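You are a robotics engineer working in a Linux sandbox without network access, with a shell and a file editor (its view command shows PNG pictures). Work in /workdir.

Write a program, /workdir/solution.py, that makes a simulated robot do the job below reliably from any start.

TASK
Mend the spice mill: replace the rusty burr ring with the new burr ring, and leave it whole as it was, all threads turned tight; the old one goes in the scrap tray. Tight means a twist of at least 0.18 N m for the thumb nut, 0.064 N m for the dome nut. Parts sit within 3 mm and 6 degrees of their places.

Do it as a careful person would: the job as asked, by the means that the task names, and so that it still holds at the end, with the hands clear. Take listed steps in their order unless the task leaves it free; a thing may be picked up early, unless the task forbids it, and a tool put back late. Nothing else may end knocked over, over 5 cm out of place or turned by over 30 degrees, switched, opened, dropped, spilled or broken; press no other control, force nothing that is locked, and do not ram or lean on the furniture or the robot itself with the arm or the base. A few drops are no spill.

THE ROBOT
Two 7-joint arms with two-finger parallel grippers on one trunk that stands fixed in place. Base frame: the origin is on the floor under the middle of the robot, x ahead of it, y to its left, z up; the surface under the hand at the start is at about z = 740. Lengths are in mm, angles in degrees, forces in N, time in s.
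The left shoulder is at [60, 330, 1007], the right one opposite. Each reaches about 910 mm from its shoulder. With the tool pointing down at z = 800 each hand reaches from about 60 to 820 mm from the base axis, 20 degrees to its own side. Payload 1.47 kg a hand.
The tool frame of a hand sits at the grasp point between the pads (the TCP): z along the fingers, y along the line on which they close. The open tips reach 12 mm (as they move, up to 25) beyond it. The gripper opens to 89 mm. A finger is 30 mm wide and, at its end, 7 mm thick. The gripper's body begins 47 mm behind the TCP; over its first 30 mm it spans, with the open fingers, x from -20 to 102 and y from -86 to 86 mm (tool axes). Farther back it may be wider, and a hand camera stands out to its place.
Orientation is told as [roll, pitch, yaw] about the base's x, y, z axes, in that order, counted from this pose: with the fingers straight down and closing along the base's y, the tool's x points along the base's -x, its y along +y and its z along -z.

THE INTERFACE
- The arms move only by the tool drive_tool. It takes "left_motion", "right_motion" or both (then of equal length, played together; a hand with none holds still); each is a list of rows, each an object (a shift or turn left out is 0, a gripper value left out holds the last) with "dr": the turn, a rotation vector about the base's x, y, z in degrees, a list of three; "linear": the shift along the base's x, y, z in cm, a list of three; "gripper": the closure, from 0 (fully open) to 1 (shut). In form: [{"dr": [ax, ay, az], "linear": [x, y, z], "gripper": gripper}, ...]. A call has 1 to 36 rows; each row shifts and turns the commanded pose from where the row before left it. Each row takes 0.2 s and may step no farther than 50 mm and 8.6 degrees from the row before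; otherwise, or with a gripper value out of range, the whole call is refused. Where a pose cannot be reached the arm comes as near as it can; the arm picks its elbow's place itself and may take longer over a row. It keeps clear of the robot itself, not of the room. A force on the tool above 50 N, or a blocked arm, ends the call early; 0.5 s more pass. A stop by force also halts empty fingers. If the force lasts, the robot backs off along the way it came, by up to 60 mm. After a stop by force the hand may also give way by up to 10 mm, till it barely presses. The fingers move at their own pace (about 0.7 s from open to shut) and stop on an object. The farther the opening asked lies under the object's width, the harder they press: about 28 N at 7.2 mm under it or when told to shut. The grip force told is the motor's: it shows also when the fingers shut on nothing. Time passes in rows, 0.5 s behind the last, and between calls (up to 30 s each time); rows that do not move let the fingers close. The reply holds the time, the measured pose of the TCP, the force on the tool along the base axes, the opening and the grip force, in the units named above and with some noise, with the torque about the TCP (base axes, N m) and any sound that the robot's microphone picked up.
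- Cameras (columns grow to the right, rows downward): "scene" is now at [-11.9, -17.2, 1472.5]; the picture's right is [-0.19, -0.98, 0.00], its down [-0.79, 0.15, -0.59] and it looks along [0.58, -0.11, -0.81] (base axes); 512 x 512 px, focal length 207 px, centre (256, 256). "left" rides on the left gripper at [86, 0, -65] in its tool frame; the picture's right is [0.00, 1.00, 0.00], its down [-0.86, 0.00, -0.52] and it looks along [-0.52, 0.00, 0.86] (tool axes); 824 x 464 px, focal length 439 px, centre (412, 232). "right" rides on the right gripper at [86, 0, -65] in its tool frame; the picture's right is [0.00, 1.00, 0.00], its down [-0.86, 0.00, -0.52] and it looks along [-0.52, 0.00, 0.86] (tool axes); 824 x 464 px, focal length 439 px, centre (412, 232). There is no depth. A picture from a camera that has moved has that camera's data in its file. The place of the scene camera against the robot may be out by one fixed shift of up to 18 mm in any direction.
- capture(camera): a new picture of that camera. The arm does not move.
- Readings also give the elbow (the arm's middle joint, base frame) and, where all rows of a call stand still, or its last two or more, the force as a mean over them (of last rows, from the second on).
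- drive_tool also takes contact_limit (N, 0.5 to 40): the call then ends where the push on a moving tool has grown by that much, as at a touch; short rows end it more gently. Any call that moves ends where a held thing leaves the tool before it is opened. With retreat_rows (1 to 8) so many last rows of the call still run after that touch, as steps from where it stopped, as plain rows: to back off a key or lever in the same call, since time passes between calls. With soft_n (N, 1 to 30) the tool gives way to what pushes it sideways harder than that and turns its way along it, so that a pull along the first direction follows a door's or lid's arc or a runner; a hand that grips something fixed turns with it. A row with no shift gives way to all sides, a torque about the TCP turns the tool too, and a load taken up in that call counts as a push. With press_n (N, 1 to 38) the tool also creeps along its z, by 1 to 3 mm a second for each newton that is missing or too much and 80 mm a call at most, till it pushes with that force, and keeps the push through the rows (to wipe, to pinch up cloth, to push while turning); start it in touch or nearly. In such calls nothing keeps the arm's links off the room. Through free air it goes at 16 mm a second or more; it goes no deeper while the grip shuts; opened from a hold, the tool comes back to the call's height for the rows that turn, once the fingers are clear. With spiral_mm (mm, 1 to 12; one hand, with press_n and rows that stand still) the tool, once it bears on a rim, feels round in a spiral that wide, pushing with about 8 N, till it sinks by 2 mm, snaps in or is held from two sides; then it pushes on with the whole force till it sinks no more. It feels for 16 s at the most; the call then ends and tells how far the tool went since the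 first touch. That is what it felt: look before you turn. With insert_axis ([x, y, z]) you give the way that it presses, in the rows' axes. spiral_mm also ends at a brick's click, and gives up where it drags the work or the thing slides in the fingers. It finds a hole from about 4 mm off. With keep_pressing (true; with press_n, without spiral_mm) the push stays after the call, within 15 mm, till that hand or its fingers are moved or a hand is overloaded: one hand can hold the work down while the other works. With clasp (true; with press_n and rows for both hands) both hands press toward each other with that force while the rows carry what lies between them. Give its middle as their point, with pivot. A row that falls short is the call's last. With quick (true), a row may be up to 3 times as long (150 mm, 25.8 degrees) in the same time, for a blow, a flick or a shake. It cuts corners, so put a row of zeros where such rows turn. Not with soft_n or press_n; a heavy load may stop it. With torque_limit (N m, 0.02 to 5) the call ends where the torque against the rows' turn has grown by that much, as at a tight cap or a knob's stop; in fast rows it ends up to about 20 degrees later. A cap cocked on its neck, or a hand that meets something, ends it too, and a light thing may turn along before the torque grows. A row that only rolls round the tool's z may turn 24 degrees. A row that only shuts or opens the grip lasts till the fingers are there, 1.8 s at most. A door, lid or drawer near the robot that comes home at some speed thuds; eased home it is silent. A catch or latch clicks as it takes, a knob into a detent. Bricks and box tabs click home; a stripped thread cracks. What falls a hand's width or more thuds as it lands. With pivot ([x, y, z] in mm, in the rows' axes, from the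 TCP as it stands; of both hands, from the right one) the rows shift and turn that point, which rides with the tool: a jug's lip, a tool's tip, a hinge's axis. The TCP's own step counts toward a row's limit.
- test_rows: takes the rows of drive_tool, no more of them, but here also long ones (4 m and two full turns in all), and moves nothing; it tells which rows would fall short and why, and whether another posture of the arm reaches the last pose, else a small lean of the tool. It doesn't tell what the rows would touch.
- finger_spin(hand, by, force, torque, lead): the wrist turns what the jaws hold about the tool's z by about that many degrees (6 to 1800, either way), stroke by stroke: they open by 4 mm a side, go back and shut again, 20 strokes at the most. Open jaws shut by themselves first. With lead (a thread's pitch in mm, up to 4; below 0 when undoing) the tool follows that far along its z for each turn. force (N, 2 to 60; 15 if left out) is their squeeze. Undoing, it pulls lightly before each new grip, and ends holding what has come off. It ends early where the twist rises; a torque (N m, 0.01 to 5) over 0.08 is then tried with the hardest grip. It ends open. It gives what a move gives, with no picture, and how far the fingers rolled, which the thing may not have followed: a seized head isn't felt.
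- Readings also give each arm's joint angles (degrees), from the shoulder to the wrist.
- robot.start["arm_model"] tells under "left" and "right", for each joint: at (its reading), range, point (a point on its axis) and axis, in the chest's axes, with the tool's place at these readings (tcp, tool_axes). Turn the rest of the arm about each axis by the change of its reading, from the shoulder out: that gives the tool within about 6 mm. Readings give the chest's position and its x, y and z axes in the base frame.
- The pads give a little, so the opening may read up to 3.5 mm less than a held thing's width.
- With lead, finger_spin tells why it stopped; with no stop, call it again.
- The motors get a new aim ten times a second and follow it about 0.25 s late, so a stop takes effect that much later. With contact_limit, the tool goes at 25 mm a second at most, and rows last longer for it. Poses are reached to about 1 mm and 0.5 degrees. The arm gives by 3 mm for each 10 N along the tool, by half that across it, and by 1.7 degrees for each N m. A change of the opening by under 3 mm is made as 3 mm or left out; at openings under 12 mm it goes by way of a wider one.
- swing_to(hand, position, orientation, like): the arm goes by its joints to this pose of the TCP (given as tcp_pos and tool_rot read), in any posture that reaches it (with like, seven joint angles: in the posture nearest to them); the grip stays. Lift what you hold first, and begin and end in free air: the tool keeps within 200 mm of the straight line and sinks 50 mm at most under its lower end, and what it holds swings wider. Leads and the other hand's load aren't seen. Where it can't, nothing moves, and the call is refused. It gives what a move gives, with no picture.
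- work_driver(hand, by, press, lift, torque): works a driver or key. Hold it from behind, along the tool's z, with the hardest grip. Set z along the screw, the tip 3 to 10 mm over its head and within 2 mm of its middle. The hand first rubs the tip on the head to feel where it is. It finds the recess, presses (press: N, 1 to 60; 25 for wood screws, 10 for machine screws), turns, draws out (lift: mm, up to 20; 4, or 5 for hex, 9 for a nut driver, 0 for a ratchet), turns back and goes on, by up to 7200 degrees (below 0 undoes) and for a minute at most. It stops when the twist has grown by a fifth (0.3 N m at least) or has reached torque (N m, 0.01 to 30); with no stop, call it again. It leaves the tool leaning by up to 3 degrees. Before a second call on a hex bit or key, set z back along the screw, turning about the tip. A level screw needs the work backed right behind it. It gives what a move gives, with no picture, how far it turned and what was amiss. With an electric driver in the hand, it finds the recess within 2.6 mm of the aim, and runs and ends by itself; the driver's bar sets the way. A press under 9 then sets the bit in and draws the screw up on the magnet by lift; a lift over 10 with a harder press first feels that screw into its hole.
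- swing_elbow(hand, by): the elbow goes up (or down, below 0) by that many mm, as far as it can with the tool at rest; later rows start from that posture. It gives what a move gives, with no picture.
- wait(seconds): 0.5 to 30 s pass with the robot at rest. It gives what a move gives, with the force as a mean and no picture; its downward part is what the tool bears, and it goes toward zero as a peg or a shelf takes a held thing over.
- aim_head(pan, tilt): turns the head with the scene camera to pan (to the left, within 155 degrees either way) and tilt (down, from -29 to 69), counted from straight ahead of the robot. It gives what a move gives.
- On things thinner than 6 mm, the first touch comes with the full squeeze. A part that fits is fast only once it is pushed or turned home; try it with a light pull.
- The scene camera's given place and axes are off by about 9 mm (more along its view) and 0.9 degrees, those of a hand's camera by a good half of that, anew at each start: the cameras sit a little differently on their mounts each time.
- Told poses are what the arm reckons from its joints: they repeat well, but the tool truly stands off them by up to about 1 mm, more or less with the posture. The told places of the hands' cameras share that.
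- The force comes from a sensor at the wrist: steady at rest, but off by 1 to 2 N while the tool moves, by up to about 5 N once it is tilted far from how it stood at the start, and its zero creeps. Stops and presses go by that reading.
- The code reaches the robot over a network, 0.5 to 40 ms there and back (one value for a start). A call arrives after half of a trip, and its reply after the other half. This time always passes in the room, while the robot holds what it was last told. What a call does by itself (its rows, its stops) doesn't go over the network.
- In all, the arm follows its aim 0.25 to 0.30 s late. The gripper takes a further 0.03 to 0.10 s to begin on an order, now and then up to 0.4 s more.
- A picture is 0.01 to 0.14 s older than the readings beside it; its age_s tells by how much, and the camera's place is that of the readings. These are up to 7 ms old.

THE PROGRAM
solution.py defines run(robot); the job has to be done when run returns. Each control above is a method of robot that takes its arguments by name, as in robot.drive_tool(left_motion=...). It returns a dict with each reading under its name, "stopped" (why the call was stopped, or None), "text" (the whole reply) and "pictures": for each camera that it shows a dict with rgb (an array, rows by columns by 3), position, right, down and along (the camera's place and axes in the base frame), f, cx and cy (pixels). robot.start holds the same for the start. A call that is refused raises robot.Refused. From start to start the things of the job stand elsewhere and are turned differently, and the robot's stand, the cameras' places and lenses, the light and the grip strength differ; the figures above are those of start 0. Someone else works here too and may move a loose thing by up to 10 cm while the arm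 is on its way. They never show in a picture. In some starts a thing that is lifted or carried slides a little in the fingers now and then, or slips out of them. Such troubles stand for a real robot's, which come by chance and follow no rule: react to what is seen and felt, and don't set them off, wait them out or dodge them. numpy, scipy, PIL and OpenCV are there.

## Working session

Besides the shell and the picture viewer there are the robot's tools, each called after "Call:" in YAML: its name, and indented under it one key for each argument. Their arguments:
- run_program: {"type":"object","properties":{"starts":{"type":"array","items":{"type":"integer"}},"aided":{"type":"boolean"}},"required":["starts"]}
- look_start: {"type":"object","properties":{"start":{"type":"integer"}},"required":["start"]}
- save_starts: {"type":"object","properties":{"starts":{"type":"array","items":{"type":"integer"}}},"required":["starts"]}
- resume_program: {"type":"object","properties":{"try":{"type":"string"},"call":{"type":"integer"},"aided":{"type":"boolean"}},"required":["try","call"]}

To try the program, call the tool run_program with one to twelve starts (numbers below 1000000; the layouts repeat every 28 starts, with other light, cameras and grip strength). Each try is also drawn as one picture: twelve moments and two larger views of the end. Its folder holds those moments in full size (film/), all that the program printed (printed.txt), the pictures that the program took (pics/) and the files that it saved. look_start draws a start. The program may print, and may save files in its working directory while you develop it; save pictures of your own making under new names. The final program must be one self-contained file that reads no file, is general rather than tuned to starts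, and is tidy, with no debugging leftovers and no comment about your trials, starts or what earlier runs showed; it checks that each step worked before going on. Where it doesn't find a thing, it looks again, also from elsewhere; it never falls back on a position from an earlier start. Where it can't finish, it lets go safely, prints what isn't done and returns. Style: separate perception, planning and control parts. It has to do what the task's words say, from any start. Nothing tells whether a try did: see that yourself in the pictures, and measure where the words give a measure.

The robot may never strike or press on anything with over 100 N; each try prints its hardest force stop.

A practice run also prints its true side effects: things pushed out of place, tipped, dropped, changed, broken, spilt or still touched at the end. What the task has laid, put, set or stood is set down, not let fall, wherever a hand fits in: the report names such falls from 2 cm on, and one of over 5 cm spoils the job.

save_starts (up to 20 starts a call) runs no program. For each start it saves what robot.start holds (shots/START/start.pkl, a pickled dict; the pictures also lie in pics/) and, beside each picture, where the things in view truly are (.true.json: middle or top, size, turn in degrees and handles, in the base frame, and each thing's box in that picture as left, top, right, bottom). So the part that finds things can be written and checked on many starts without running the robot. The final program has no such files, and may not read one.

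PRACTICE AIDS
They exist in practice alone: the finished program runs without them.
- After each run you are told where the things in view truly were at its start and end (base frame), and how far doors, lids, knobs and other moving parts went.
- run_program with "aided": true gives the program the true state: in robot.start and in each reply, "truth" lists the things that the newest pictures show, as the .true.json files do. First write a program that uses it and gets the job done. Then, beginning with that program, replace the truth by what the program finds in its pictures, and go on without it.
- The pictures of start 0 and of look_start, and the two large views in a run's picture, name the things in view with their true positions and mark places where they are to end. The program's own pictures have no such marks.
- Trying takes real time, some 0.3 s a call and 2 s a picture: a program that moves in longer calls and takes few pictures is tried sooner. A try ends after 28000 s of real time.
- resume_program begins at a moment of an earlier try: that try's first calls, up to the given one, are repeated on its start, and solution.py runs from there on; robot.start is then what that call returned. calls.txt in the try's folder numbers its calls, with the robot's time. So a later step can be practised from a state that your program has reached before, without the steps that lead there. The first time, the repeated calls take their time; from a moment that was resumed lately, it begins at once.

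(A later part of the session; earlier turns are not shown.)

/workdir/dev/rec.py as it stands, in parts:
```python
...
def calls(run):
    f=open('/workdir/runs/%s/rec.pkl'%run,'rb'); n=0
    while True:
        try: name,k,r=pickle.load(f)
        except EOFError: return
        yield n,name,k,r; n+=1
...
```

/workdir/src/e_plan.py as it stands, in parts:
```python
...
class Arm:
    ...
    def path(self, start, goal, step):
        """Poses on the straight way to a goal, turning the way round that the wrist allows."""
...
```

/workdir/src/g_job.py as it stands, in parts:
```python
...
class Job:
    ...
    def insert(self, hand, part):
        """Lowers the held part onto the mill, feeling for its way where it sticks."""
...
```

```bash
cd /workdir; python - <<'E'
import sys; sys.path.insert(0,'dev')
from rec import *
np.set_printoptions(suppress=True,precision=2,linewidth=220)
for n,name,k,r in calls('020_start13'):
    if n>1640: break
    if n>=1420 and name=='drive_tool' and (len(k.get('left_motion',[]))>1 or k['left_motion'][0]):
        t={q['name'][:5]:q for q in r['truth'] if 'centre' in q}
        print(n,len(k['left_motion']),k.get('torque_limit',''),'yaw',r['left_tool_rot'][2],'Tz',r['left_torque'][2],'F',r['left_contact_force'],'g',r['left_finger_gap'],'| R F',r['right_contact_force'],'g',r['right_finger_gap'],r['right_grip_force'],r['right_tcp_pos'],'|',[(a,t[a]['yaw']) for a in ('burr ','crank','dome ') if a in t],(r['stopped'] or '')[:30])
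E
```

```text
1421 1  yaw -92.0 Tz 0.03 F [-0.9, 0.3, 1.1] g 23.6 | R F [1.2, 0.4, 0.5] g 23.6 16.8 [465.7, 16.9, 924.0] | [('burr ', 173.0), ('crank', 180.0), ('dome ', -149.0)] 
1422 36 0.08 yaw 52.0 Tz 0.02 F [-1.7, -1.0, 1.1] g 23.6 | R F [1.2, 1.3, 0.7] g 23.6 17.0 [465.8, 17.1, 924.2] | [('burr ', 173.0), ('crank', 180.0), ('dome ', -5.0)] 
1423 5 0.08 yaw 32.9 Tz 0.0 F [-1.6, -0.9, 0.9] g 23.6 | R F [1.5, 1.1, 0.4] g 23.6 16.9 [466.0, 17.6, 923.7] | [('burr ', 173.0), ('crank', 180.0), ('dome ', -24.0)] stopped in row 4 (left hand): 
1428 2 0.08 yaw 28.3 Tz 0.07 F [-1.0, -0.1, 0.7] g 23.6 | R F [1.3, 0.5, 0.5] g 23.6 17.0 [466.1, 17.5, 924.2] | [('burr ', 171.0), ('crank', 180.0), ('dome ', -29.0)] stopped in row 2 (left hand): 
1433 1  yaw 28.3 Tz 0.02 F [-0.8, -0.1, 0.9] g 34.4 | R F [1.0, 0.3, 0.6] g 23.6 16.8 [465.8, 17.6, 924.1] | [('burr ', 171.0), ('crank', 180.0), ('dome ', -29.0)] 
1434 12  yaw -91.4 Tz 0.02 F [-0.3, -0.1, 0.8] g 34.4 | R F [0.9, 0.3, 0.5] g 23.6 16.8 [465.9, 17.6, 924.1] | [('burr ', 172.0), ('crank', 180.0), ('dome ', -28.0)] 
1435 1  yaw -91.6 Tz 0.02 F [-0.9, 0.1, 0.7] g 34.4 | R F [1.1, 0.3, 0.5] g 23.6 16.9 [465.9, 17.6, 924.1] | [('burr ', 172.0), ('crank', 180.0), ('dome ', -28.0)] 
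1436 1  yaw -91.6 Tz 0.02 F [-0.3, 0.2, 3.1] g 23.2 | R F [1.0, 0.6, 0.5] g 23.6 17.0 [465.9, 17.6, 924.1] | [('burr ', 172.0), ('crank', 180.0), ('dome ', -28.0)] 
1437 36 0.08 yaw -96.9 Tz 0.02 F [-0.2, 0.0, 1.8] g 23.2 | R F [0.9, 0.5, 0.6] g 23.6 16.7 [465.7, 17.5, 924.6] | [('burr ', 176.0), ('crank', 180.0), ('dome ', -33.0)] stopped in row 3 (left hand): 
1442 36 0.08 yaw -104.1 Tz 0.02 F [-0.9, 0.1, 1.0] g 23.2 | R F [0.9, 0.6, 0.3] g 23.6 16.7 [465.7, 17.4, 924.5] | [('burr ', 175.0), ('crank', 179.0), ('dome ', -40.0)] stopped in row 3 (left hand): 
1447 36 0.08 yaw -109.4 Tz 0.03 F [-0.8, -0.2, 0.6] g 22.8 | R F [1.4, 1.5, 0.4] g 23.6 17.2 [465.4, 17.9, 924.4] | [('burr ', 174.0), ('crank', 179.0), ('dome ', -41.0)] stopped in row 3 (left hand): 
1452 36 0.08 yaw -114.1 Tz 0.02 F [-0.4, 0.2, 1.0] g 23.2 | R F [0.4, 1.3, 0.4] g 23.6 16.3 [465.8, 18.6, 924.4] | [('burr ', 172.0), ('crank', 178.0), ('dome ', -42.0)] stopped in row 3 (left hand): 
1457 36 0.08 yaw -118.1 Tz 0.01 F [-1.3, -0.2, 1.2] g 23.2 | R F [1.4, 1.9, 0.1] g 23.6 17.2 [465.9, 19.7, 924.8] | [('burr ', 171.0), ('crank', 178.0), ('dome ', -44.0)] stopped in row 3 (left hand): 
1462 36 0.08 yaw -121.5 Tz 0.02 F [-0.1, 0.5, 0.7] g 23.6 | R F [0.8, 0.9, 0.2] g 23.6 17.0 [466.0, 20.0, 925.4] | [('burr ', 171.0), ('crank', 177.0), ('dome ', -43.0)] stopped in row 3 (left hand): 
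1467 36 0.08 yaw -126.0 Tz 0.02 F [-1.3, 0.0, 1.3] g 23.6 | R F [0.9, 1.4, 0.0] g 23.6 17.3 [466.2, 20.8, 925.6] | [('burr ', 170.0), ('crank', 177.0), ('dome ', -45.0)] stopped in row 3 (left hand): 
1472 36 0.08 yaw -129.2 Tz 0.01 F [-0.8, -0.1, 0.5] g 24.0 | R F [0.9, 0.9, 0.2] g 23.6 16.9 [466.3, 21.0, 925.6] | [('burr ', 171.0), ('crank', 177.0), ('dome ', -44.0)] stopped in row 3 (left hand): 
1477 35 0.08 yaw -134.1 Tz 0.02 F [-1.2, 0.3, 0.7] g 24.0 | R F [0.9, 1.3, 0.1] g 23.6 17.2 [466.5, 21.3, 925.7] | [('burr ', 173.0), ('crank', 176.0), ('dome ', -42.0)] stopped in row 3 (left hand): 
1482 34 0.08 yaw -140.7 Tz 0.02 F [-0.7, -0.1, 0.8] g 23.6 | R F [0.6, 0.6, 0.3] g 23.6 17.1 [466.4, 21.2, 925.7] | [('burr ', 173.0), ('crank', 176.0), ('dome ', -42.0)] stopped in row 3 (left hand): 
1487 33 0.08 yaw -148.0 Tz 0.02 F [-0.9, 0.0, 1.1] g 23.2 | R F [0.9, 0.8, 0.0] g 23.6 17.2 [466.6, 21.4, 925.8] | [('burr ', 172.0), ('crank', 176.0), ('dome ', -42.0)] stopped in row 3 (left hand): 
1492 32 0.08 yaw -155.3 Tz 0.02 F [-0.5, 0.8, 0.8] g 23.2 | R F [0.8, 0.6, 0.4] g 23.6 17.1 [466.4, 21.4, 925.8] | [('burr ', 171.0), ('crank', 176.0), ('dome ', -43.0)] stopped in row 3 (left hand): 
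1497 31 0.08 yaw -160.8 Tz 0.02 F [-0.9, 0.1, 1.0] g 22.8 | R F [1.9, 2.2, -0.3] g 23.6 16.9 [466.5, 22.3, 926.1] | [('burr ', 171.0), ('crank', 175.0), ('dome ', -44.0)] stopped in row 3 (left hand): 
1502 30 0.08 yaw -166.5 Tz 0.02 F [-0.9, 0.4, 1.1] g 23.2 | R F [0.5, 1.1, 0.2] g 23.6 17.0 [466.7, 22.3, 926.0] | [('burr ', 168.0), ('crank', 175.0), ('dome ', -46.0)] stopped in row 3 (left hand): 
1507 29 0.08 yaw -169.7 Tz 0.02 F [-0.3, 0.0, 1.1] g 23.6 | R F [0.8, 1.9, 0.5] g 23.6 16.5 [466.3, 23.3, 926.0] | [('burr ', 168.0), ('crank', 175.0), ('dome ', -46.0)] stopped in row 3 (left hand): 
1512 29 0.08 yaw -173.6 Tz 0.03 F [-0.9, 0.4, 0.8] g 23.6 | R F [0.4, 1.3, 0.3] g 23.6 17.2 [466.7, 23.1, 925.9] | [('burr ', 169.0), ('crank', 175.0), ('dome ', -46.0)] stopped in row 3 (left hand): 
1517 28 0.08 yaw -178.0 Tz 0.02 F [-0.3, 0.4, 0.9] g 24.0 | R F [0.9, 1.3, 0.5] g 23.6 18.2 [466.5, 23.4, 926.0] | [('burr ', 171.0), ('crank', 175.0), ('dome ', -44.0)] stopped in row 3 (left hand): 
1522 27 0.08 yaw 175.7 Tz 0.02 F [-0.8, 0.0, 0.6] g 24.0 | R F [1.3, 1.7, 0.4] g 23.6 16.7 [466.6, 23.4, 925.9] | [('burr ', 171.0), ('crank', 175.0), ('dome ', -43.0)] stopped in row 3 (left hand): 
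1527 26 0.08 yaw 168.2 Tz 0.02 F [-0.4, -0.1, 0.9] g 23.2 | R F [1.0, 0.9, 0.4] g 23.6 17.2 [466.6, 23.6, 925.9] | [('burr ', 171.0), ('crank', 175.0), ('dome ', -44.0)] stopped in row 3 (left hand): 
1532 25 0.08 yaw 160.7 Tz 0.02 F [-0.5, 0.2, 0.8] g 23.2 | R F [0.6, 1.1, 0.6] g 23.6 17.1 [466.5, 23.7, 925.9] | [('burr ', 170.0), ('crank', 175.0), ('dome ', -45.0)] stopped in row 3 (left hand): 
1537 24 0.08 yaw 154.1 Tz 0.02 F [-2.3, 0.7, 0.7] g 22.8 | R F [1.6, 2.1, 0.2] g 23.6 17.1 [466.7, 24.2, 926.5] | [('burr ', 168.0), ('crank', 174.0), ('dome ', -46.0)] stopped in row 3 (left hand): 
1542 22 0.08 yaw 150.1 Tz 0.02 F [-1.2, 0.4, 1.1] g 23.2 | R F [0.7, 1.5, 0.2] g 23.6 17.0 [466.7, 24.4, 926.4] | [('burr ', 168.0), ('crank', 174.0), ('dome ', -47.0)] stopped in row 3 (left hand): 
1547 22 0.08 yaw 146.0 Tz 0.02 F [-0.2, -0.8, 0.7] g 23.6 | R F [1.0, 1.6, 0.0] g 23.6 16.5 [466.7, 24.6, 926.3] | [('burr ', 169.0), ('crank', 174.0), ('dome ', -45.0)] stopped in row 3 (left hand): 
1552 21 0.08 yaw 139.8 Tz 0.01 F [-0.8, -0.3, 1.0] g 23.6 | R F [0.7, 1.5, 0.2] g 23.6 16.9 [466.8, 24.8, 926.2] | [('burr ', 167.0), ('crank', 174.0), ('dome ', -48.0)] stopped in row 3 (left hand): 
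1557 20 0.08 yaw 135.9 Tz 0.02 F [-0.4, 0.3, 0.8] g 24.0 | R F [0.8, 0.8, -0.1] g 23.6 17.7 [466.9, 25.0, 926.2] | [('burr ', 167.0), ('crank', 174.0), ('dome ', -48.0)] stopped in row 3 (left hand): 
1562 19 0.08 yaw 132.1 Tz 0.02 F [-1.2, 0.4, 0.9] g 24.0 | R F [1.0, 0.8, 0.0] g 23.6 16.5 [467.0, 25.1, 926.2] | [('burr ', 169.0), ('crank', 173.0), ('dome ', -45.0)] stopped in row 3 (left hand): 
1567 19 0.08 yaw 125.2 Tz 0.02 F [-1.1, -0.3, 0.6] g 23.6 | R F [1.1, 1.0, -0.2] g 23.6 17.1 [466.9, 25.1, 926.2] | [('burr ', 169.0), ('crank', 173.0), ('dome ', -45.0)] stopped in row 3 (left hand): 
1572 18 0.08 yaw 118.4 Tz 0.02 F [-1.4, 0.1, 0.8] g 23.2 | R F [1.3, 1.0, -0.2] g 23.6 16.8 [466.9, 25.1, 926.2] | [('burr ', 169.0), ('crank', 173.0), ('dome ', -45.0)] stopped in row 3 (left hand): 
1577 17 0.08 yaw 111.7 Tz 0.02 F [-1.0, -0.2, 0.6] g 22.8 | R F [1.0, 1.0, -0.1] g 23.6 16.9 [466.9, 25.1, 926.2] | [('burr ', 169.0), ('crank', 173.0), ('dome ', -46.0)] stopped in row 3 (left hand): 
1582 15 0.08 yaw 106.2 Tz 0.03 F [-1.5, -0.1, 0.5] g 22.8 | R F [1.9, 2.3, -0.5] g 23.6 17.3 [466.9, 25.7, 926.6] | [('burr ', 168.0), ('crank', 173.0), ('dome ', -47.0)] stopped in row 3 (left hand): 
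1587 15 0.08 yaw 100.7 Tz 0.03 F [-0.7, 0.1, 0.8] g 23.2 | R F [0.6, 1.5, 0.1] g 23.6 17.4 [467.0, 25.6, 926.5] | [('burr ', 166.0), ('crank', 173.0), ('dome ', -49.0)] stopped in row 3 (left hand): 
1592 14 0.08 yaw 97.3 Tz 0.02 F [-1.3, 0.8, 1.2] g 23.6 | R F [1.0, 1.8, 0.0] g 23.6 16.5 [467.0, 26.1, 926.8] | [('burr ', 165.0), ('crank', 173.0), ('dome ', -49.0)] stopped in row 3 (left hand): 
1597 13 0.08 yaw 94.1 Tz 0.02 F [-1.2, 0.4, 1.0] g 23.6 | R F [0.9, 1.3, -0.1] g 23.6 17.2 [467.2, 26.3, 926.8] | [('burr ', 166.0), ('crank', 172.0), ('dome ', -48.0)] stopped in row 3 (left hand): 
1602 12 0.08 yaw 89.5 Tz 0.02 F [-1.4, 0.7, 0.7] g 24.0 | R F [1.2, 1.1, -0.3] g 23.6 16.8 [467.0, 26.5, 926.6] | [('burr ', 166.0), ('crank', 172.0), ('dome ', -49.0)] stopped in row 3 (left hand): 
1607 12 0.08 yaw 85.4 Tz 0.03 F [-1.1, -0.8, 1.2] g 24.0 | R F [1.0, 1.3, -0.4] g 23.6 16.7 [467.0, 26.5, 926.5] | [('burr ', 168.0), ('crank', 172.0), ('dome ', -46.0)] stopped in row 3 (left hand): 
1612 11 0.08 yaw 79.2 Tz 0.03 F [-1.5, 0.3, 0.9] g 23.6 | R F [1.4, 1.1, -0.1] g 23.6 17.1 [467.0, 26.5, 926.5] | [('burr ', 168.0), ('crank', 172.0), ('dome ', -46.0)] stopped in row 3 (left hand): 
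1617 10 0.08 yaw 71.9 Tz 0.02 F [-1.1, -0.5, 0.6] g 23.2 | R F [1.2, 1.1, 0.0] g 23.6 16.7 [467.0, 26.5, 926.5] | [('burr ', 168.0), ('crank', 172.0), ('dome ', -47.0)] stopped in row 3 (left hand): 
1622 9 0.08 yaw 65.7 Tz 0.02 F [-1.3, 1.2, 0.9] g 22.8 | R F [1.3, 1.0, 0.0] g 23.6 17.3 [467.0, 26.5, 926.5] | [('burr ', 167.0), ('crank', 172.0), ('dome ', -47.0)] stopped in row 3 (left hand): 
1627 8 0.08 yaw 60.5 Tz 0.02 F [-1.4, 0.4, 0.7] g 23.2 | R F [1.1, 1.6, -0.3] g 23.6 17.7 [466.9, 26.9, 926.6] | [('burr ', 167.0), ('crank', 172.0), ('dome ', -48.0)] stopped in row 3 (left hand): 
1632 7 0.08 yaw 55.1 Tz 0.03 F [-0.7, 1.0, 1.0] g 23.2 | R F [0.7, 1.5, 0.2] g 23.6 16.7 [467.1, 26.9, 926.5] | [('burr ', 165.0), ('crank', 172.0), ('dome ', -50.0)] stopped in row 3 (left hand): 
1637 6 0.08 yaw 51.7 Tz 0.03 F [-0.5, 0.7, 0.8] g 23.6 | R F [0.9, 1.5, 0.0] g 23.6 17.2 [467.0, 27.2, 926.5] | [('burr ', 164.0), ('crank', 172.0), ('dome ', -50.0)] stopped in row 3 (left hand): 
```

```bash
cd /workdir; grep -h -o -i -E "sound.*|heard.*|crack.*|thud.*|click.*" runs/020_*/log.txt | cut -c1-60 | sort | uniq -c | sort -rn | head; W=120 dev/ll 020_start13 1195 1231; W=120 dev/ll 020_start13 160 185
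```

```text
      2 heard: thud, thud
      1 heard: thud, thud, thud stopped in row 23 (right hand): the 
 1195 n1 t1439 p[506.4 -26.7 851.3] r[0 0 56] F[-0.7 0.9 0.7] Tz-0.01 g24
 1196 n1 t1440 p[506.4 -26.7 851.3] r[0 0 56] F[-0.4 0.1 1.2] Tz0.09 g24
 1197 n10 {tl: 0.08} t1441 p[506.5 -26.7 851.3] r[0 0 55.6] F[-1.2 1.7 1.9] Tz-0.11 g24 row 2 : TORQUE
 1198 n1 t1442 p[506.5 -26.7 851.3] r[0 0 55.9] F[0.3 0.1 0.8] Tz0.00 g24
 1199 n1 t1442 p[506.5 -26.7 851.3] r[0 0 56] F[-0.9 1.1 1.6] Tz-0.02 g24
 1200 n1 t1443 p[506.5 -26.7 851.3] r[0 0 56] F[0.9 -0.3 0.7] Tz0.00 g24
 1201 n1 t1444 p[506.5 -26.7 851.3] r[0 0 56] F[-0.9 0.6 0.6] Tz0.08 g24
 1202 n10 {tl: 0.08} t1444 p[506.5 -26.6 851.3] r[0 -0.1 55.6] F[-0.4 0 0.6] Tz-0.11 g24 row 2 : TORQUE
 1203 n1 t1445 p[506.5 -26.6 851.3] r[0 0 55.8] F[0.1 -1 0.5] Tz-0.07 g24
 1204 n1 t1446 p[506.5 -26.6 851.3] r[0 0 55.8] F[-2.3 1.3 2.4] Tz0.04 g24
 1205 n1 t1447 p[506.5 -26.6 851.3] r[0 0 55.9] F[-0.4 -0.3 0.3] Tz0.04 g24
 1206 n1 t1448 p[506.5 -26.6 851.3] r[0 0 55.9] F[-2.1 0.5 0.5] Tz0.04 g24
 1207 n10 {tl: 0.08} t1448 p[506.6 -26.5 851.3] r[0 -0.1 55.7] F[-0.6 0.6 0.5] Tz-0.13 g24 row 2 : TORQUE
 1208 n1 t1449 p[506.6 -26.5 851.3] r[0 0 55.8] F[-0.6 0.1 1] Tz0.04 g24
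 1209 n1 t1450 p[506.6 -26.5 851.3] r[0 0 55.8] F[-0.7 -0.4 0.6] Tz0.03 g24
 1210 n1 t1450 p[506.6 -26.5 851.3] r[0 0 55.9] F[-0.8 -0.2 1.1] Tz0.08 g24
 1211 n1 t1451 p[506.6 -26.5 851.3] r[0 0 55.9] F[-2 1 1] Tz0.08 g24
 1212 n1 t1452 p[506.9 -26.2 851.5] r[0 0 54.2] F[-0.4 0 0.7] Tz0.49 g24.4
 1213 n1 t1453 p[506.9 -26.3 851.5] r[0 0 53.9] F[-0.6 1 0.8] Tz0.33 g24.4
 1214 n1 t1454 p[506.9 -26.3 851.5] r[0 0 53.8] F[0.4 0.1 1] Tz0.26 g24.4
 1215 n1 t1454 p[506.9 -26.3 851.5] r[-0.1 -0.1 53.7] F[-0.2 1.3 1.9] Tz0.26 g24.4
 1216 n1 t1455 p[506.9 -26.3 851.5] r[-0.1 -0.1 53.7] F[0.6 0.7 1.4] Tz0.21 g24.4
 1217 n1 t1456 p[506.9 -26.3 851.5] r[-0.1 -0.1 53.7] F[1.3 0 0.6] Tz0.14 g24.4
 1218 n1 t1456 p[506.9 -26.3 851.5] r[-0.1 -0.1 53.7] F[1 0 0.6] Tz0.14 g24.4
 1219 n1 t1457 p[506.9 -26.3 851.5] r[-0.1 -0.1 53.7] F[0.1 0.8 0.7] Tz0.22 g24.4
 1220 n1 t1458 p[506.9 -26.3 851.5] r[-0.1 -0.1 53.6] F[-0.3 1.3 0.9] Tz0.21 g24.4
 1221 n1 t1459 p[507.2 -26.3 851.5] r[-0.1 -0.1 51.9] F[0.2 0.1 0.6] Tz0.47 g24.4
 1222 n1 t1459 p[507.2 -26.3 851.5] r[-0.1 -0.1 51.6] F[1.9 -0.8 0.6] Tz0.42 g24.4
 1223 n1 t1460 p[507.2 -26.3 851.5] r[-0.2 -0.1 51.5] F[2.8 -1.5 0.7] Tz0.37 g24.4
 1224 n1 t1461 p[507.2 -26.3 851.5] r[-0.2 -0.1 51.5] F[3.1 -1.6 0.5] Tz0.30 g24.4
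 1225 n1 t1462 p[507.2 -26.3 851.5] r[-0.2 -0.1 51.4] F[2.2 -0.7 0.5] Tz0.29 g24.4
 1226 n1 t1462 p[507.1 -26.3 851.5] r[-0.2 -0.1 51.4] F[3 -1.4 0.7] Tz0.24 g24.4
 1227 n1 t1463 p[507.1 -26.3 851.5] r[-0.2 -0.1 51.3] F[2.2 -0.6 0.5] Tz0.29 g24.4
 1228 n1 t1464 p[507.1 -26.3 851.6] r[-0.3 -0.1 51.3] F[2.1 -0.5 1.2] Tz0.28 g24.4
 1229 n1 t1465 p[507.1 -26.3 851.5] r[-0.3 -0.1 51.3] F[3.9 -2.2 0.5] Tz0.16 g24.4
 1230 n1 t1466 p[507 -26.3 851.5] r[-0.3 -0.1 51.4] F[-0.9 -0.1 0.5] Tz0.01 g35.2
PRINT The thumb nut is tight at 0.29 N m after 6.1 turns.
 1231 n4 t1467 p[506.7 -26.4 896.2] r[0 0 50.7] F[-0.8 0.4 0.9] Tz0.01 g35.2
== check_seat left thumb nut
== check_mill left
 160 n5 t308 p[606.9 72.1 854.1] r[-0.1 -0.1 -174.9] F[-0.6 0 0.2] Tz0.00 g35.2
 161 n1 t309 p[606.5 72 855.9] r[-0.1 0 -174.8] F[-0.4 -0.1 0.1] Tz0.00 g35.2
 162 n1 t310 p[606.6 72.3 855.8] r[-0.1 0 -174.8] F[-0.8 -0.8 0.2] Tz-0.02 g26
 163 n5 t311 p[607 72 856] r[-0.1 -0.2 -94.9] F[-0.3 -2.6 0.2] Tz0.03 g26
 164 n1 t312 p[607.2 72.7 856.3] r[-0.1 -0.2 -94.8] F[-0.5 0.2 -0.1] Tz0.00 g34.8
 165 n5 t314 p[607 72.3 855.9] r[-0.3 0.1 -175] F[-0.9 -0.2 0.4] Tz0.00 g34.8
 166 n1 t315 p[607 72.2 855.8] r[-0.2 0.1 -175] F[-0.4 -0.3 0.1] Tz-0.01 g25.6
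 167 n5 t316 p[607.2 72.2 856] r[-0.2 -0.1 -94.9] F[-0.8 0.3 0.1] Tz-0.01 g25.6
 168 n1 t317 p[607.2 72.2 856.1] r[-0.2 -0.1 -94.9] F[-0.5 0.4 0.1] Tz0.00 g34.8
 169 n5 t319 p[606.8 72.6 855.6] r[-0.4 0.1 -174.9] F[-0.7 0.2 0.1] Tz0.00 g34.8
 170 n1 t320 p[606.8 72 855.5] r[-0.3 0.1 -174.9] F[-0.8 -1.4 -0.1] Tz0.03 g24.8
 171 n5 t321 p[607.3 71.7 855.7] r[-0.3 -0.1 -94.8] F[-0.6 -2.3 -0.1] Tz0.01 g24
 172 n1 t322 p[606.8 72.4 855.9] r[-0.3 -0.1 -94.8] F[-0.4 0.1 0.2] Tz0.00 g35.2
 173 n5 t324 p[606.7 72.9 855.5] r[-0.1 -0.1 -174.9] F[-0.4 0.3 0.2] Tz0.00 g35.2
 174 n1 t324 p[606.7 72.8 856.5] r[0 -0.1 -174.8] F[-0.6 0.1 0.4] Tz0.00 g35.2
 175 n1 t326 p[606.5 72.1 856.7] r[-0.2 0.1 -174.9] F[-0.7 -0.1 0.3] Tz-0.03 g25.2
 176 n5 t328 p[607 71.8 856.9] r[-0.1 -0.1 -94.8] F[-0.3 -0.5 0.1] Tz-0.01 g25.2
 177 n1 t328 p[607 71.8 856.9] r[-0.1 -0.1 -94.8] F[-0.4 -0.2 -0.1] Tz0.00 g35.2
 178 n5 t330 p[607.2 72.3 856.8] r[-0.3 0.1 -174.9] F[0.2 -0.1 0.1] Tz0.00 g35.2
 179 n1 t331 p[607.2 72.2 856.7] r[-0.3 0.1 -174.9] F[0.1 -0.5 -0.2] Tz-0.02 g26
 180 n5 t332 p[607.2 72.5 857] r[-0.2 0 -94.8] F[-0.9 0.1 -0.2] Tz0.01 g26
 181 n1 t333 p[607.2 72.5 857] r[-0.2 0 -94.8] F[-0.6 0.2 0.2] Tz-0.01 g34.8
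 182 n5 t335 p[606.9 72.7 856.3] r[-0.4 0.1 -174.9] F[-0.6 0.2 0.4] Tz-0.01 g34.8
 183 n1 t336 p[607 72.2 856.5] r[-0.3 0.2 -174.9] F[0.1 -1.1 0.5] Tz-0.03 g25.6
 184 n5 t337 p[607.2 72.3 856.7] r[-0.3 0 -95] F[-1.2 -0.6 -0.1] Tz0.02 g25.6
 185 n1 t338 p[607.2 72.3 856.8] r[-0.3 0 -95] F[-1.2 -0.3 0.1] Tz0.00 g34.8
```

```bash
cd /workdir; python - <<'E'
import sys; sys.path.insert(0,'dev')
from rec import *
np.set_printoptions(suppress=True,precision=2,linewidth=220)
for n,name,k,r in calls('020_start13'):
    if n>2750: break
    if (n>=2738 or 72<n<100) and name=='drive_tool':
        h='left' if 'left_motion' in k else 'right'
        if len(k[h+'_motion'])==1 and n<100: continue
        t={q['name'][:5]:q for q in r['truth'] if 'centre' in q}
        print(n,h[0],len(k[h+'_motion']),k.get('contact_limit',''),'z',r['left_tcp_pos'][2],'F',r['left_contact_force'],'| R F',r['right_contact_force'],r['right_torque'],'|',[(t[a]['centre'][2],t[a]['tilt']) for a in ('burr ','crank','dome ') if a in t],(r['stopped'] or '')[:30])
E
for d in runs/020_*; do python - $d <<'E'
import sys; sys.path.insert(0,'dev')
from rec import *
g=[]
for n,name,k,r in calls(sys.argv[1][5:]):
    if n>260: break
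    if name=='drive_tool' and n>100:
        for h in('left','right'):
            if h+'_motion' in k and 23<r[h+'_finger_gap']<27: g.append((r[h+'_grip_force']))
print(sys.argv[1],np.percentile(g,[10,50,90]) if g else '')
E
done
```

```text
73 l 12  z 931.1 F [-0.6, 0.2, 2.4] | R F [1.3, -0.3, -0.2] [0.03, 0.02, 0.04] | [(861.0, 0), (912.0, 3), (913.0, 0)] 
75 l 12  z 929.9 F [-0.3, 0.0, -0.1] | R F [0.9, -0.2, -0.2] [0.03, 0.04, 0.05] | [(861.0, 0), (912.0, 3), (913.0, 0)] 
77 l 12  z 930.7 F [-0.7, 0.2, 2.7] | R F [0.9, -0.3, -0.1] [0.02, 0.05, 0.04] | [(861.0, 0), (912.0, 3), (914.0, 0)] 
79 l 12  z 929.9 F [-0.3, -0.2, 0.1] | R F [0.7, -0.2, -0.2] [0.02, 0.04, 0.03] | [(861.0, 0), (912.0, 3), (914.0, 0)] 
82 l 12  z 932.6 F [-1.2, -0.8, 2.8] | R F [1.4, 0.2, -0.1] [0.05, 0.04, 0.09] | [(861.0, 0), (912.0, 3), (915.0, 0)] 
84 l 12  z 931.7 F [-0.5, -0.3, 0.1] | R F [0.7, -0.2, -0.1] [0.03, 0.04, 0.05] | [(861.0, 0), (912.0, 3), (915.0, 0)] 
87 l 12  z 932.5 F [-0.7, -0.5, 2.4] | R F [0.2, 0.2, -0.2] [0.02, 0.0, 0.03] | [(861.0, 0), (912.0, 3), (915.0, 0)] 
89 l 12  z 932.1 F [-0.6, -0.6, 0.4] | R F [0.3, -0.3, -0.2] [0.02, 0.01, 0.03] | [(861.0, 0), (912.0, 3), (915.0, 0)] 
91 l 12  z 932.7 F [-1.0, 0.0, 2.7] | R F [0.8, 0.0, -0.2] [0.03, 0.02, 0.04] | [(861.0, 0), (912.0, 3), (916.0, 0)] 
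93 l 12  z 931.7 F [-0.8, -0.1, 0.3] | R F [0.4, -0.1, -0.3] [0.03, 0.01, 0.02] | [(861.0, 0), (912.0, 3), (916.0, 0)] 
96 l 12  z 934.2 F [-1.3, -1.0, 2.4] | R F [1.1, 0.1, -0.2] [0.07, 0.03, 0.13] | [(861.0, 0), (912.0, 3), (917.0, 0)] 
98 l 12  z 933.6 F [-0.6, 0.2, 0.0] | R F [0.7, -0.1, -0.3] [0.04, 0.03, 0.05] | [(861.0, 0), (912.0, 3), (917.0, 0)] 
2738 l 12  z 933.3 F [-3.3, 1.1, 1.0] | R F [3.9, -0.6, -2.0] [-0.08, 0.16, -0.11] | [(864.0, 0), (921.0, 5), (916.0, 1)] 
2739 l 1  z 933.4 F [-0.7, -0.2, 0.1] | R F [3.6, -0.7, -1.7] [-0.09, 0.16, -0.12] | [(864.0, 0), (921.0, 5), (916.0, 0)] 
2740 l 12  z 933.8 F [-0.8, 0.0, 0.0] | R F [3.4, -0.5, -1.5] [-0.12, 0.14, -0.17] | [(864.0, 0), (921.0, 5), (916.0, 0)] 
2741 l 1  z 933.6 F [-1.7, 2.3, 0.5] | R F [3.3, -1.2, -1.7] [-0.1, 0.15, -0.15] | [(863.0, 1), (921.0, 5), (916.0, 1)] 
2742 l 12  z 933.7 F [-3.2, 1.3, 1.1] | R F [3.6, -1.0, -1.9] [-0.08, 0.12, -0.13] | [(863.0, 1), (921.0, 5), (916.0, 1)] 
2743 l 1  z 933.7 F [-1.0, -0.5, 0.3] | R F [3.6, -0.8, -1.9] [-0.1, 0.12, -0.13] | [(863.0, 1), (921.0, 5), (916.0, 1)] 
2744 l 12  z 933.2 F [-0.2, -0.1, 0.1] | R F [3.4, -0.9, -1.7] [-0.1, 0.11, -0.13] | [(863.0, 1), (921.0, 5), (916.0, 1)] 
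2745 l 1  z 934.3 F [-1.1, -0.3, 0.4] | R F [3.5, -0.9, -1.8] [-0.09, 0.11, -0.12] | [(863.0, 1), (921.0, 5), (916.0, 1)] 
2746 l 1  z 935.1 F [-2.2, 1.7, 1.1] | R F [3.4, -1.0, -1.7] [-0.1, 0.11, -0.14] | [(863.0, 0), (921.0, 5), (916.0, 0)] 
2747 l 12  z 934.5 F [-3.4, 1.7, 1.2] | R F [3.8, -0.8, -1.9] [-0.1, 0.19, -0.12] | [(862.0, 1), (921.0, 5), (915.0, 1)] 
2748 l 7 3.5 z 941.9 F [-1.4, 0.7, -1.8] | R F [1.5, 0.1, 0.8] [-0.14, 0.08, -0.13] | [(869.0, 1), (924.0, 1), (923.0, 1)] 
2749 l 7 20 z 956.3 F [-1.8, 1.0, -7.8] | R F [-0.2, 1.4, 6.0] [-0.24, -0.17, -0.07] | [(884.0, 2), (933.0, 6), (937.0, 2)] 
2750 l 2  z 957.7 F [-1.9, 1.6, -7.9] | R F [0.2, 1.3, 5.5] [-0.22, -0.16, -0.01] | [(885.0, 1), (933.0, 8), (939.0, 1)] 
runs/020_start112 [22.5  24.7  27.41]
runs/020_start114 [22.39 24.6  27.7 ]
runs/020_start115 [22.6  24.9  27.56]
runs/020_start116 [23.  25.4 27.4]
runs/020_start117 [22.4  24.4  27.58]
runs/020_start123 [22.67 26.05 27.7 ]
runs/020_start127 [19.82 24.   27.54]
runs/020_start128 [22.16 24.1  24.98]
runs/020_start13 [22.7 24.9 27.6]
runs/020_start131 [23.25 24.85 26.3 ]
runs/020_start134 [22.41 24.4  27.1 ]
runs/020_start138 [22.46 24.45 27.4 ]
```

```bash
cd /workdir; python - <<'E'
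import sys; sys.path.insert(0,'dev')
from rec import *
np.set_printoptions(suppress=True,precision=1,linewidth=220,floatmode='fixed')
for run,a,b in (('020_start13',150,225),('020_start13',1377,1436)):
  c=None; out=[]
  for n,name,k,r in calls(run):
    if n>b: break
    if n>=a and name=='drive_tool' and 'left_motion' in k:
        p=np.array(r['left_tcp_pos'])
        d=sum(10*np.array(q.get('linear',[0,0,0])) for q in k['left_motion'])
        if c is None or r['stopped']: c=p.copy()
        else: c=c+d
        if r['left_finger_gap']>30 and (len(k['left_motion'])>1 or np.any(d)) or r['stopped']: out.append('%d%s%s%s'%(n,'S' if r['stopped'] else '','c%s'%d if np.any(d) else '',p-c))
  print(' '.join(out)); print()
E
```

```text
151[ 0.0 -0.3 -0.3] 155[ 0.7 -0.3  0.6] 156c[-0.6  0.3 -1.3][ 0.6 -0.5 -0.4] 160[ 0.4 -0.3 -0.8] 161c[0.1 0.2 1.2][-0.1 -0.7 -0.2] 165[ 0.4 -0.4 -0.2] 169[ 0.2 -0.1 -0.5] 173[ 0.1  0.2 -0.6] 174c[0.0 0.0 0.7][ 0.1  0.1 -0.3] 178[ 0.6 -0.4  0.0] 182[ 0.3  0.0 -0.5] 186[-0.1 -0.2 -0.2] 190[ 0.1  0.1 -0.3] 191c[0.0 0.0 0.9][ 0.3  0.1 -0.2] 195[ 0.4 -0.3  0.2] 199[ 0.4 -0.1 -0.3] 203[-0.1 -0.7 -0.3] 207[ 0.1 -0.7  0.2] 211[ 0.2 -0.2 -0.1] 212c[0.0 0.0 1.1][ 0.2 -0.1  0.0] 216[ 0.1 -0.6 -0.1] 220[-0.3 -0.3  0.0] 221c[ 0.9 -0.3  0.0][ 0.5 -0.2 -0.0] 225[ 0.1 -0.5 -0.1]

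1377Sc[ 0.2  0.0 -3.5][0.0 0.0 0.0] 1380[ 0.4  0.1 -0.2] 1384[0.0 0.0 0.2] 1385c[ 0.0  0.0 -1.3][ 0.1 -0.1  0.1] 1389[ 0.3 -0.5 -0.3] 1393[0.2 0.3 0.1] 1394c[ 0.0  0.0 -1.3][0.3 0.2 0.3] 1398[ 0.1  0.5 -0.0] 1402[ 0.4 -0.1 -0.0] 1403c[ 0.0  0.0 -1.3][0.1 0.0 0.4] 1407[ 0.1 -0.1  0.1] 1411[ 0.5 -0.5 -0.2] 1412c[ 0.0  0.1 -1.8][ 0.6 -0.6  0.6] 1423S[0.0 0.0 0.0] 1428S[0.0 0.0 0.0] 1434[-0.1  0.0 -1.1] 1435c[0.3 0.5 1.6][-0.6 -0.4 -0.5]
```

```bash
cd /workdir; W=125 dev/ll 020_start13 1238 1330 | grep -v -E " n1 .*g3[45]" | awk 'NR<22 || NR>48'; python dev/rec.py 020_start13 truth thumb,"mill box" 1245 1250 1260 1270 1280 1290 1300 1310 1327 1329
```

```text
 1238 n2 t1479 p[681.1 4.7 800.2] r[0.2 0.1 -179.9] F[-0.9 0.3 0.8] Tz0.02 g35.2
 1239 n12 {cl: 5} t1482 p[681.4 4.7 765.4] r[0.2 0.1 -179.9] F[-1.1 0.5 1] Tz0.01 g35.2
 1240 n1 t1483 p[681.4 4.7 765.5] r[0.2 0.1 -179.9] F[-1 0.5 0.7] Tz0.02 g24
 1241 n4 t1485 p[681.1 4.7 787.4] r[0.2 0.1 -179.9] F[-0.6 0.4 0.2] Tz0.01 g24
== insert left thumb nut
 1242 n8 t1487 p[681.2 4.4 919.4] r[0.4 0.7 -179.9] F[-0.8 0.4 0.7] Tz0.02 g24
 1243 n15 t1490 p[607.3 73.4 919.7] r[0.3 0.2 -94.9] F[-0.6 -0.2 0.1] Tz0.01 g24
 1244 n8 {cl: 10} t1492 p[606.7 73.3 887.1] r[0.3 0.2 -95] F[-1.1 0.5 0.8] Tz0.01 g24
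 1245 capture left
 * fit_among -> seen([607 75.9 861.3] yaw -5.3 tilt 0.2 sup 0.86/150) 0.1s
 * refit_held thumb nut ->  ERR [0 -0.1 -0.7] ty 18 tilt 0 0.1s
 * fit_among -> seen([555.2 21.2 822.1] yaw 0.1 tilt 0 sup 0.60/186) 0.0s
 1246 n2 t1494 p[606.4 71.1 884.2] r[0.3 0.2 -95] F[-0.6 0.4 0.5] Tz0.01 g24
== sink left thumb nut [606.9 70.8 857.9] yaw -95 tilt 0
 1247 n21 {cl: 3} t1497 p[607.2 70.8 865.5] r[0.3 0.2 -95] F[-0.5 0.4 1.3] Tz0.02 g24 row 14 : TOUCH
 1248 n10 {cl: 3} t1498 p[607.2 70.8 865.5] r[0.3 0.2 -95] F[-0.5 0.3 1.6] Tz0.01 g24 row 3 : TOUCH
 1249 n3 {'press_n': 6 'spiral_mm': 3} t1503 p[606.2 69.7 857.3] r[-0.1 0.3 -95] F[-0.5 0.4 1.7] Tz0.03 g24 the left tool wen
== screw_down left thumb nut
 1250 n5 t1504 p[603.6 72.4 857] r[-0.2 -0.4 -175.1] F[-8.7 5.9 4.2] Tz0.04 g24
 1252 n5 t1507 p[606.5 70.2 857] r[0 0 -94.9] F[-0.7 0.8 1.3] Tz-0.01 g35.2
 1253 n1 t1508 p[606.2 69.8 857] r[0 0.4 -94.9] F[-1.5 0.5 0.9] Tz0.02 g25.2
 1297 n5 t1570 p[606.4 70.6 855.4] r[0.2 1.5 -95.6] F[-1.2 8.1 2.1] Tz-0.27 g35.2
 1299 n1 t1572 p[606 68.9 855] r[-0.2 0.4 -94.8] F[0.2 7.5 1.3] Tz-0.08 g24.4
 1300 n5 t1574 p[603.1 71.9 854.7] r[-1.3 -0.7 -174.2] F[-9.8 13.5 6.6] Tz0.09 g24
 1302 n5 t1577 p[606.2 70.3 855.5] r[0.1 1.8 -96] F[-1.4 8.7 1.8] Tz-0.29 g35.6
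 1303 n2 t1578 p[606.4 70.8 855.3] r[0.1 1.6 -94.9] F[-1.4 9.7 1.7] Tz-0.32 g35.6
 1305 n1 t1580 p[606.4 69.1 854.9] r[-0.1 0.1 -94.9] F[-0.1 8.5 1.6] Tz-0.15 g25.6
 1306 n5 t1582 p[603.9 70.1 854.5] r[-1.2 -0.7 -173.6] F[-5.7 10.6 4.9] Tz0.35 g24
 1307 n2 t1583 p[604.4 70.2 854.4] r[-1.3 -0.9 -174.9] F[-5.3 10.5 4.9] Tz0.50 g24.4
 1309 n5 t1586 p[606 69.5 853.8] r[-0.3 1.6 -96.4] F[-2.4 10.1 1.1] Tz-0.36 g35.6
 1310 n2 t1586 p[606.2 70 853.8] r[-0.4 1.6 -95.3] F[-2.3 10.1 1.5] Tz-0.35 g35.6
 1318 n1 t1593 p[608.2 68.1 855.8] r[0.2 0.5 -94.5] F[3.5 6.1 0.7] Tz-0.11 g25.2
 1319 n15 {tl: 0.08} t1598 p[605 70.4 855] r[-0.9 -0.1 -174.6] F[-0.9 0.9 1.2] Tz0.04 g24 row 15 : TORQUE
 1320 n1 t1599 p[605 70.4 855] r[-0.9 -0.1 -174.8] F[-0.6 0.9 0.8] Tz0.04 g24
 1321 n1 t1600 p[605 70.4 855] r[-0.9 -0.1 -174.8] F[-0.4 0.9 0.7] Tz0.05 g24
 1322 n1 t1600 p[605 70.4 855] r[-0.9 -0.1 -174.8] F[-0.7 0.7 0.9] Tz0.05 g24
 1323 n1 t1601 p[605 70.4 855] r[-0.9 -0.1 -174.8] F[-0.7 0.7 0.6] Tz0.04 g24
 1324 n1 t1602 p[605 70.4 855] r[-0.9 -0.1 -174.8] F[-0.6 0.8 0.6] Tz0.05 g24
 1325 n1 t1603 p[605 70.4 855] r[-0.9 -0.1 -174.8] F[-0.5 0.7 0.5] Tz0.04 g24
 1326 n1 t1603 p[605 70.4 855] r[-1 -0.1 -174.8] F[-0.5 0.8 0.8] Tz0.05 g24
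 1327 n1 t1604 p[605 70.4 855] r[-1 0 -174.8] F[-0.5 0.8 0.6] Tz0.04 g24
PRINT The thumb nut is tight at 0.36 N m after 2.9 turns.
 1329 n4 t1606 p[605.1 69.8 899.5] r[-1 0 -174.8] F[-0.7 0.5 0.9] Tz0.00 g35.2
== check_seat left thumb nut
== check_mill left
 1330 capture left
 * fit_among -> seen([555.4 19.5 821.4] yaw -0.3 tilt 0 sup 0.50/219) 0.1s
 * fit_among -> seen([608 70.8 828.4] yaw -0.3 tilt 0.2 sup 0.75/164) 0.0s
 * see_on_seat thumb nut -> seen([608 70.8 828.4] yaw -0.3 tilt 0.2 sup 0.75/164) ERR [-0.4 0.2 -3.6] ty 74 tilt 0 0.0s
== put_on crank
== recover crank
== fetch crank
== send_home right
1245 [('thumb nut', [607.0, 76.0, 869.0], 18.0, 0), ('thumb nut', [503.0, -32.0, 833.0], -13.0, 0), ('spice mil', [555.0, 20.0, 790.0], 180.0, 0)]
1250 [('thumb nut', [606.0, 73.0, 839.0], -62.0, 0), ('thumb nut', [503.0, -32.0, 833.0], -12.0, 0), ('spice mil', [554.0, 21.0, 790.0], -180.0, 0)]
1260 [('thumb nut', [606.0, 73.0, 838.0], 120.0, 0), ('thumb nut', [503.0, -32.0, 833.0], -12.0, 0), ('spice mil', [554.0, 21.0, 790.0], -180.0, 0)]
1270 [('thumb nut', [606.0, 73.0, 838.0], -60.0, 0), ('thumb nut', [503.0, -32.0, 833.0], -12.0, 0), ('spice mil', [554.0, 21.0, 790.0], -180.0, 0)]
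1280 [('thumb nut', [606.0, 73.0, 837.0], 133.0, 0), ('thumb nut', [503.0, -32.0, 833.0], -12.0, 0), ('spice mil', [554.0, 21.0, 790.0], -180.0, 0)]
1290 [('thumb nut', [606.0, 73.0, 837.0], -17.0, 0), ('thumb nut', [503.0, -32.0, 833.0], -12.0, 0), ('spice mil', [554.0, 21.0, 790.0], -180.0, 0)]
1300 [('thumb nut', [606.0, 73.0, 836.0], -151.0, 0), ('thumb nut', [503.0, -32.0, 833.0], -12.0, 0), ('spice mil', [555.0, 21.0, 790.0], -180.0, 0)]
1310 [('thumb nut', [609.0, 71.0, 836.0], 166.0, 0), ('thumb nut', [503.0, -31.0, 833.0], -13.0, 0), ('spice mil', [556.0, 20.0, 790.0], 179.0, 0)]
1327 [('thumb nut', [608.0, 71.0, 836.0], 74.0, 0), ('thumb nut', [503.0, -31.0, 833.0], -13.0, 0), ('spice mil', [556.0, 20.0, 790.0], 179.0, 0)]
1329 [('thumb nut', [608.0, 71.0, 836.0], 74.0, 0), ('thumb nut', [503.0, -31.0, 833.0], -13.0, 0), ('spice mil', [556.0, 20.0, 790.0], 179.0, 0)]
```

```bash
cd /workdir; W=150 dev/ll 020_start131 128 150; python dev/rec.py 020_start131 truth crank 134 136 138 139 140 141 142 143 144 145 146; grep -n "heard" runs/020_start131/log.txt | cut -c1-250
```

```text
 128 R n1 t273 p[726.9 -166.5 765.9] r[0.2 -0.2 -122.9] F[-0.2 -0.4 -0.4] Tz-0.01 g34.4
 129 R n4 t274 p[726.9 -166.8 808.9] r[0.2 -0.1 -122.9] F[-0.1 -0.3 -0.3] Tz0.00 g34.4
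== take_off crank
== recover crank
== free crank
== close_on_mill right crank .
 130 R n6 t276 p[726.5 -167.2 964.7] r[0.5 0.7 -122.9] F[-0.2 -0.4 -0.4] Tz-0.01 g34.4
 131 R n1 t277 p[726.4 -167.2 963.8] r[0.5 0.7 -122.9] F[-0.2 -0.5 -0.3] Tz0.00 g28.3
 132 R n10 t279 p[623.3 -29.2 964] r[-0.3 0.2 -179.3] F[-0.2 -0.4 -0.3] Tz-0.01 g28.3
 133 R n2 {cl: 10} t280 p[623.5 -29.3 964.1] r[-0.3 0.2 -179.2] F[-0.1 -0.5 -0.2] Tz-0.01 g28.3
== check_mill right
 134 capture right
 * fit_among -> seen([654.7 -29.5 821.7] yaw 0.2 tilt 0 sup 0.76/166) 0.1s
 135 R n2 t281 p[623.7 -30.3 954.3] r[-0.3 0.2 -179.2] F[-0.1 -0.3 -0.1] Tz0.00 g28.3
 136 R n12 {cl: 5} t284 p[623.4 -30 919.3] r[-0.3 0.2 -179.2] F[-0.1 -0.5 -0.3] Tz-0.01 g28.3
 137 R n1 t285 p[623.3 -29.7 919.2] r[-0.3 0.2 -179.3] F[0 0.5 -0.2] Tz-0.08 g14.1
== back_off_crank left
 138 n1 t286 p[562.4 -25.8 923.3] r[0 -60 -19.4] F[-0.1 0.5 0.2] Tz-0.05 g49.6
 139 n5 t288 p[505.4 -6.1 958.2] r[0 -60 -19.4] F[-0.3 0.5 0.1] Tz-0.06 g49.6
== send_home left
 140 n6 t290 p[505.1 -5.4 1100.3] r[-0.1 -60 -19.3] F[-0.3 0.3 0.1] Tz-0.02 g49.6
 141 n19 t294 p[329.8 419.5 1100.1] r[0.1 0.2 78.7] F[-0.2 0.2 -0.3] Tz0.00 g49.6
 142 n2 {cl: 10} t295 p[330 419.2 1100] r[0.1 0.1 78.6] F[-0.1 0.2 -0.3] Tz0.00 g49.6
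 143 R n13 {cl: 20} t298 p[623.4 -29.8 955.7] r[-0.3 0.3 -179.2] F[0 -0.6 -1.1] Tz-0.01 g14.1
== park right crank
 144 R n25 t304 p[569.2 95.4 955.3] r[-0.4 -1.7 -37.2] F[0.2 -0.5 -0.3] Tz0.00 g4.4 heard: thud thud thud row 23 : the held thing left the tool; 
PRINT Trying to take off the crank: the crank slipped out of the fingers.
== take_off crank
== recover crank
== send_home left
== search_for right crank .
== look_round right  .
 145 R n2 t305 p[568.8 95.3 988.7] r[-0.3 -1.7 -37.3] F[-0.3 -0.7 0] Tz0.00 g4.4 heard: thud thud
 146 R n1 t306 p[568.8 95.3 988.2] r[-0.4 -1.7 -37.3] F[-0.1 -0.5 -0.4] Tz0.00 g88.3
 147 R n29 t313 p[544.3 111.7 988] r[-1.4 0.3 142.6] F[-0.2 -0.4 -0.3] Tz-0.01 g88.3
 148 R n2 {cl: 10} t314 p[544.1 113.6 988.8] r[-1.4 0.3 142.7] F[0 -0.4 -0.2] Tz-0.01 g88.3
 149 capture right
 150 R n20 t318 p[544 113.3 988.5] r[0.7 1.1 -97.5] F[0.1 -0.5 -0.6] Tz0.00 g88.3
134 [('crank han', [613.0, -30.0, 912.0], -180.0, 3)]
136 [('crank han', [613.0, -30.0, 912.0], -180.0, 3)]
138 [('crank han', [614.0, -30.0, 912.0], -179.0, 3)]
139 [('crank han', [613.0, -30.0, 912.0], -179.0, 3)]
140 [('crank han', [613.0, -30.0, 912.0], -179.0, 3)]
141 [('crank han', [613.0, -30.0, 912.0], -179.0, 3)]
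142 [('crank han', [613.0, -30.0, 912.0], -179.0, 3)]
143 [('crank han', [614.0, -30.0, 949.0], -179.0, 3)]
144 [('crank han', [770.0, 343.0, 82.0], -81.0, 20)]
145 [('crank han', [881.0, 131.0, 14.0], -25.0, 77)]
146 [('crank han', [881.0, 131.0, 14.0], -25.0, 77)]
184:   144 drive r n25  t304 p[569.2, 95.4, 955.3] r[-0.4, -1.7, -37.2] F[0.2, -0.5, -0.3] Tz0.00 g4.4 j3=31 heard: thud, thud, thud stopped in row 23 (right hand): the held thing left the tool; the commanded pose is now the measured one
191:   145 drive r n2  t305 p[568.8, 95.3, 988.7] r[-0.3, -1.7, -37.3] F[-0.3, -0.7, 0.0] Tz0.00 g4.4 j3=31 heard: thud, thud
```

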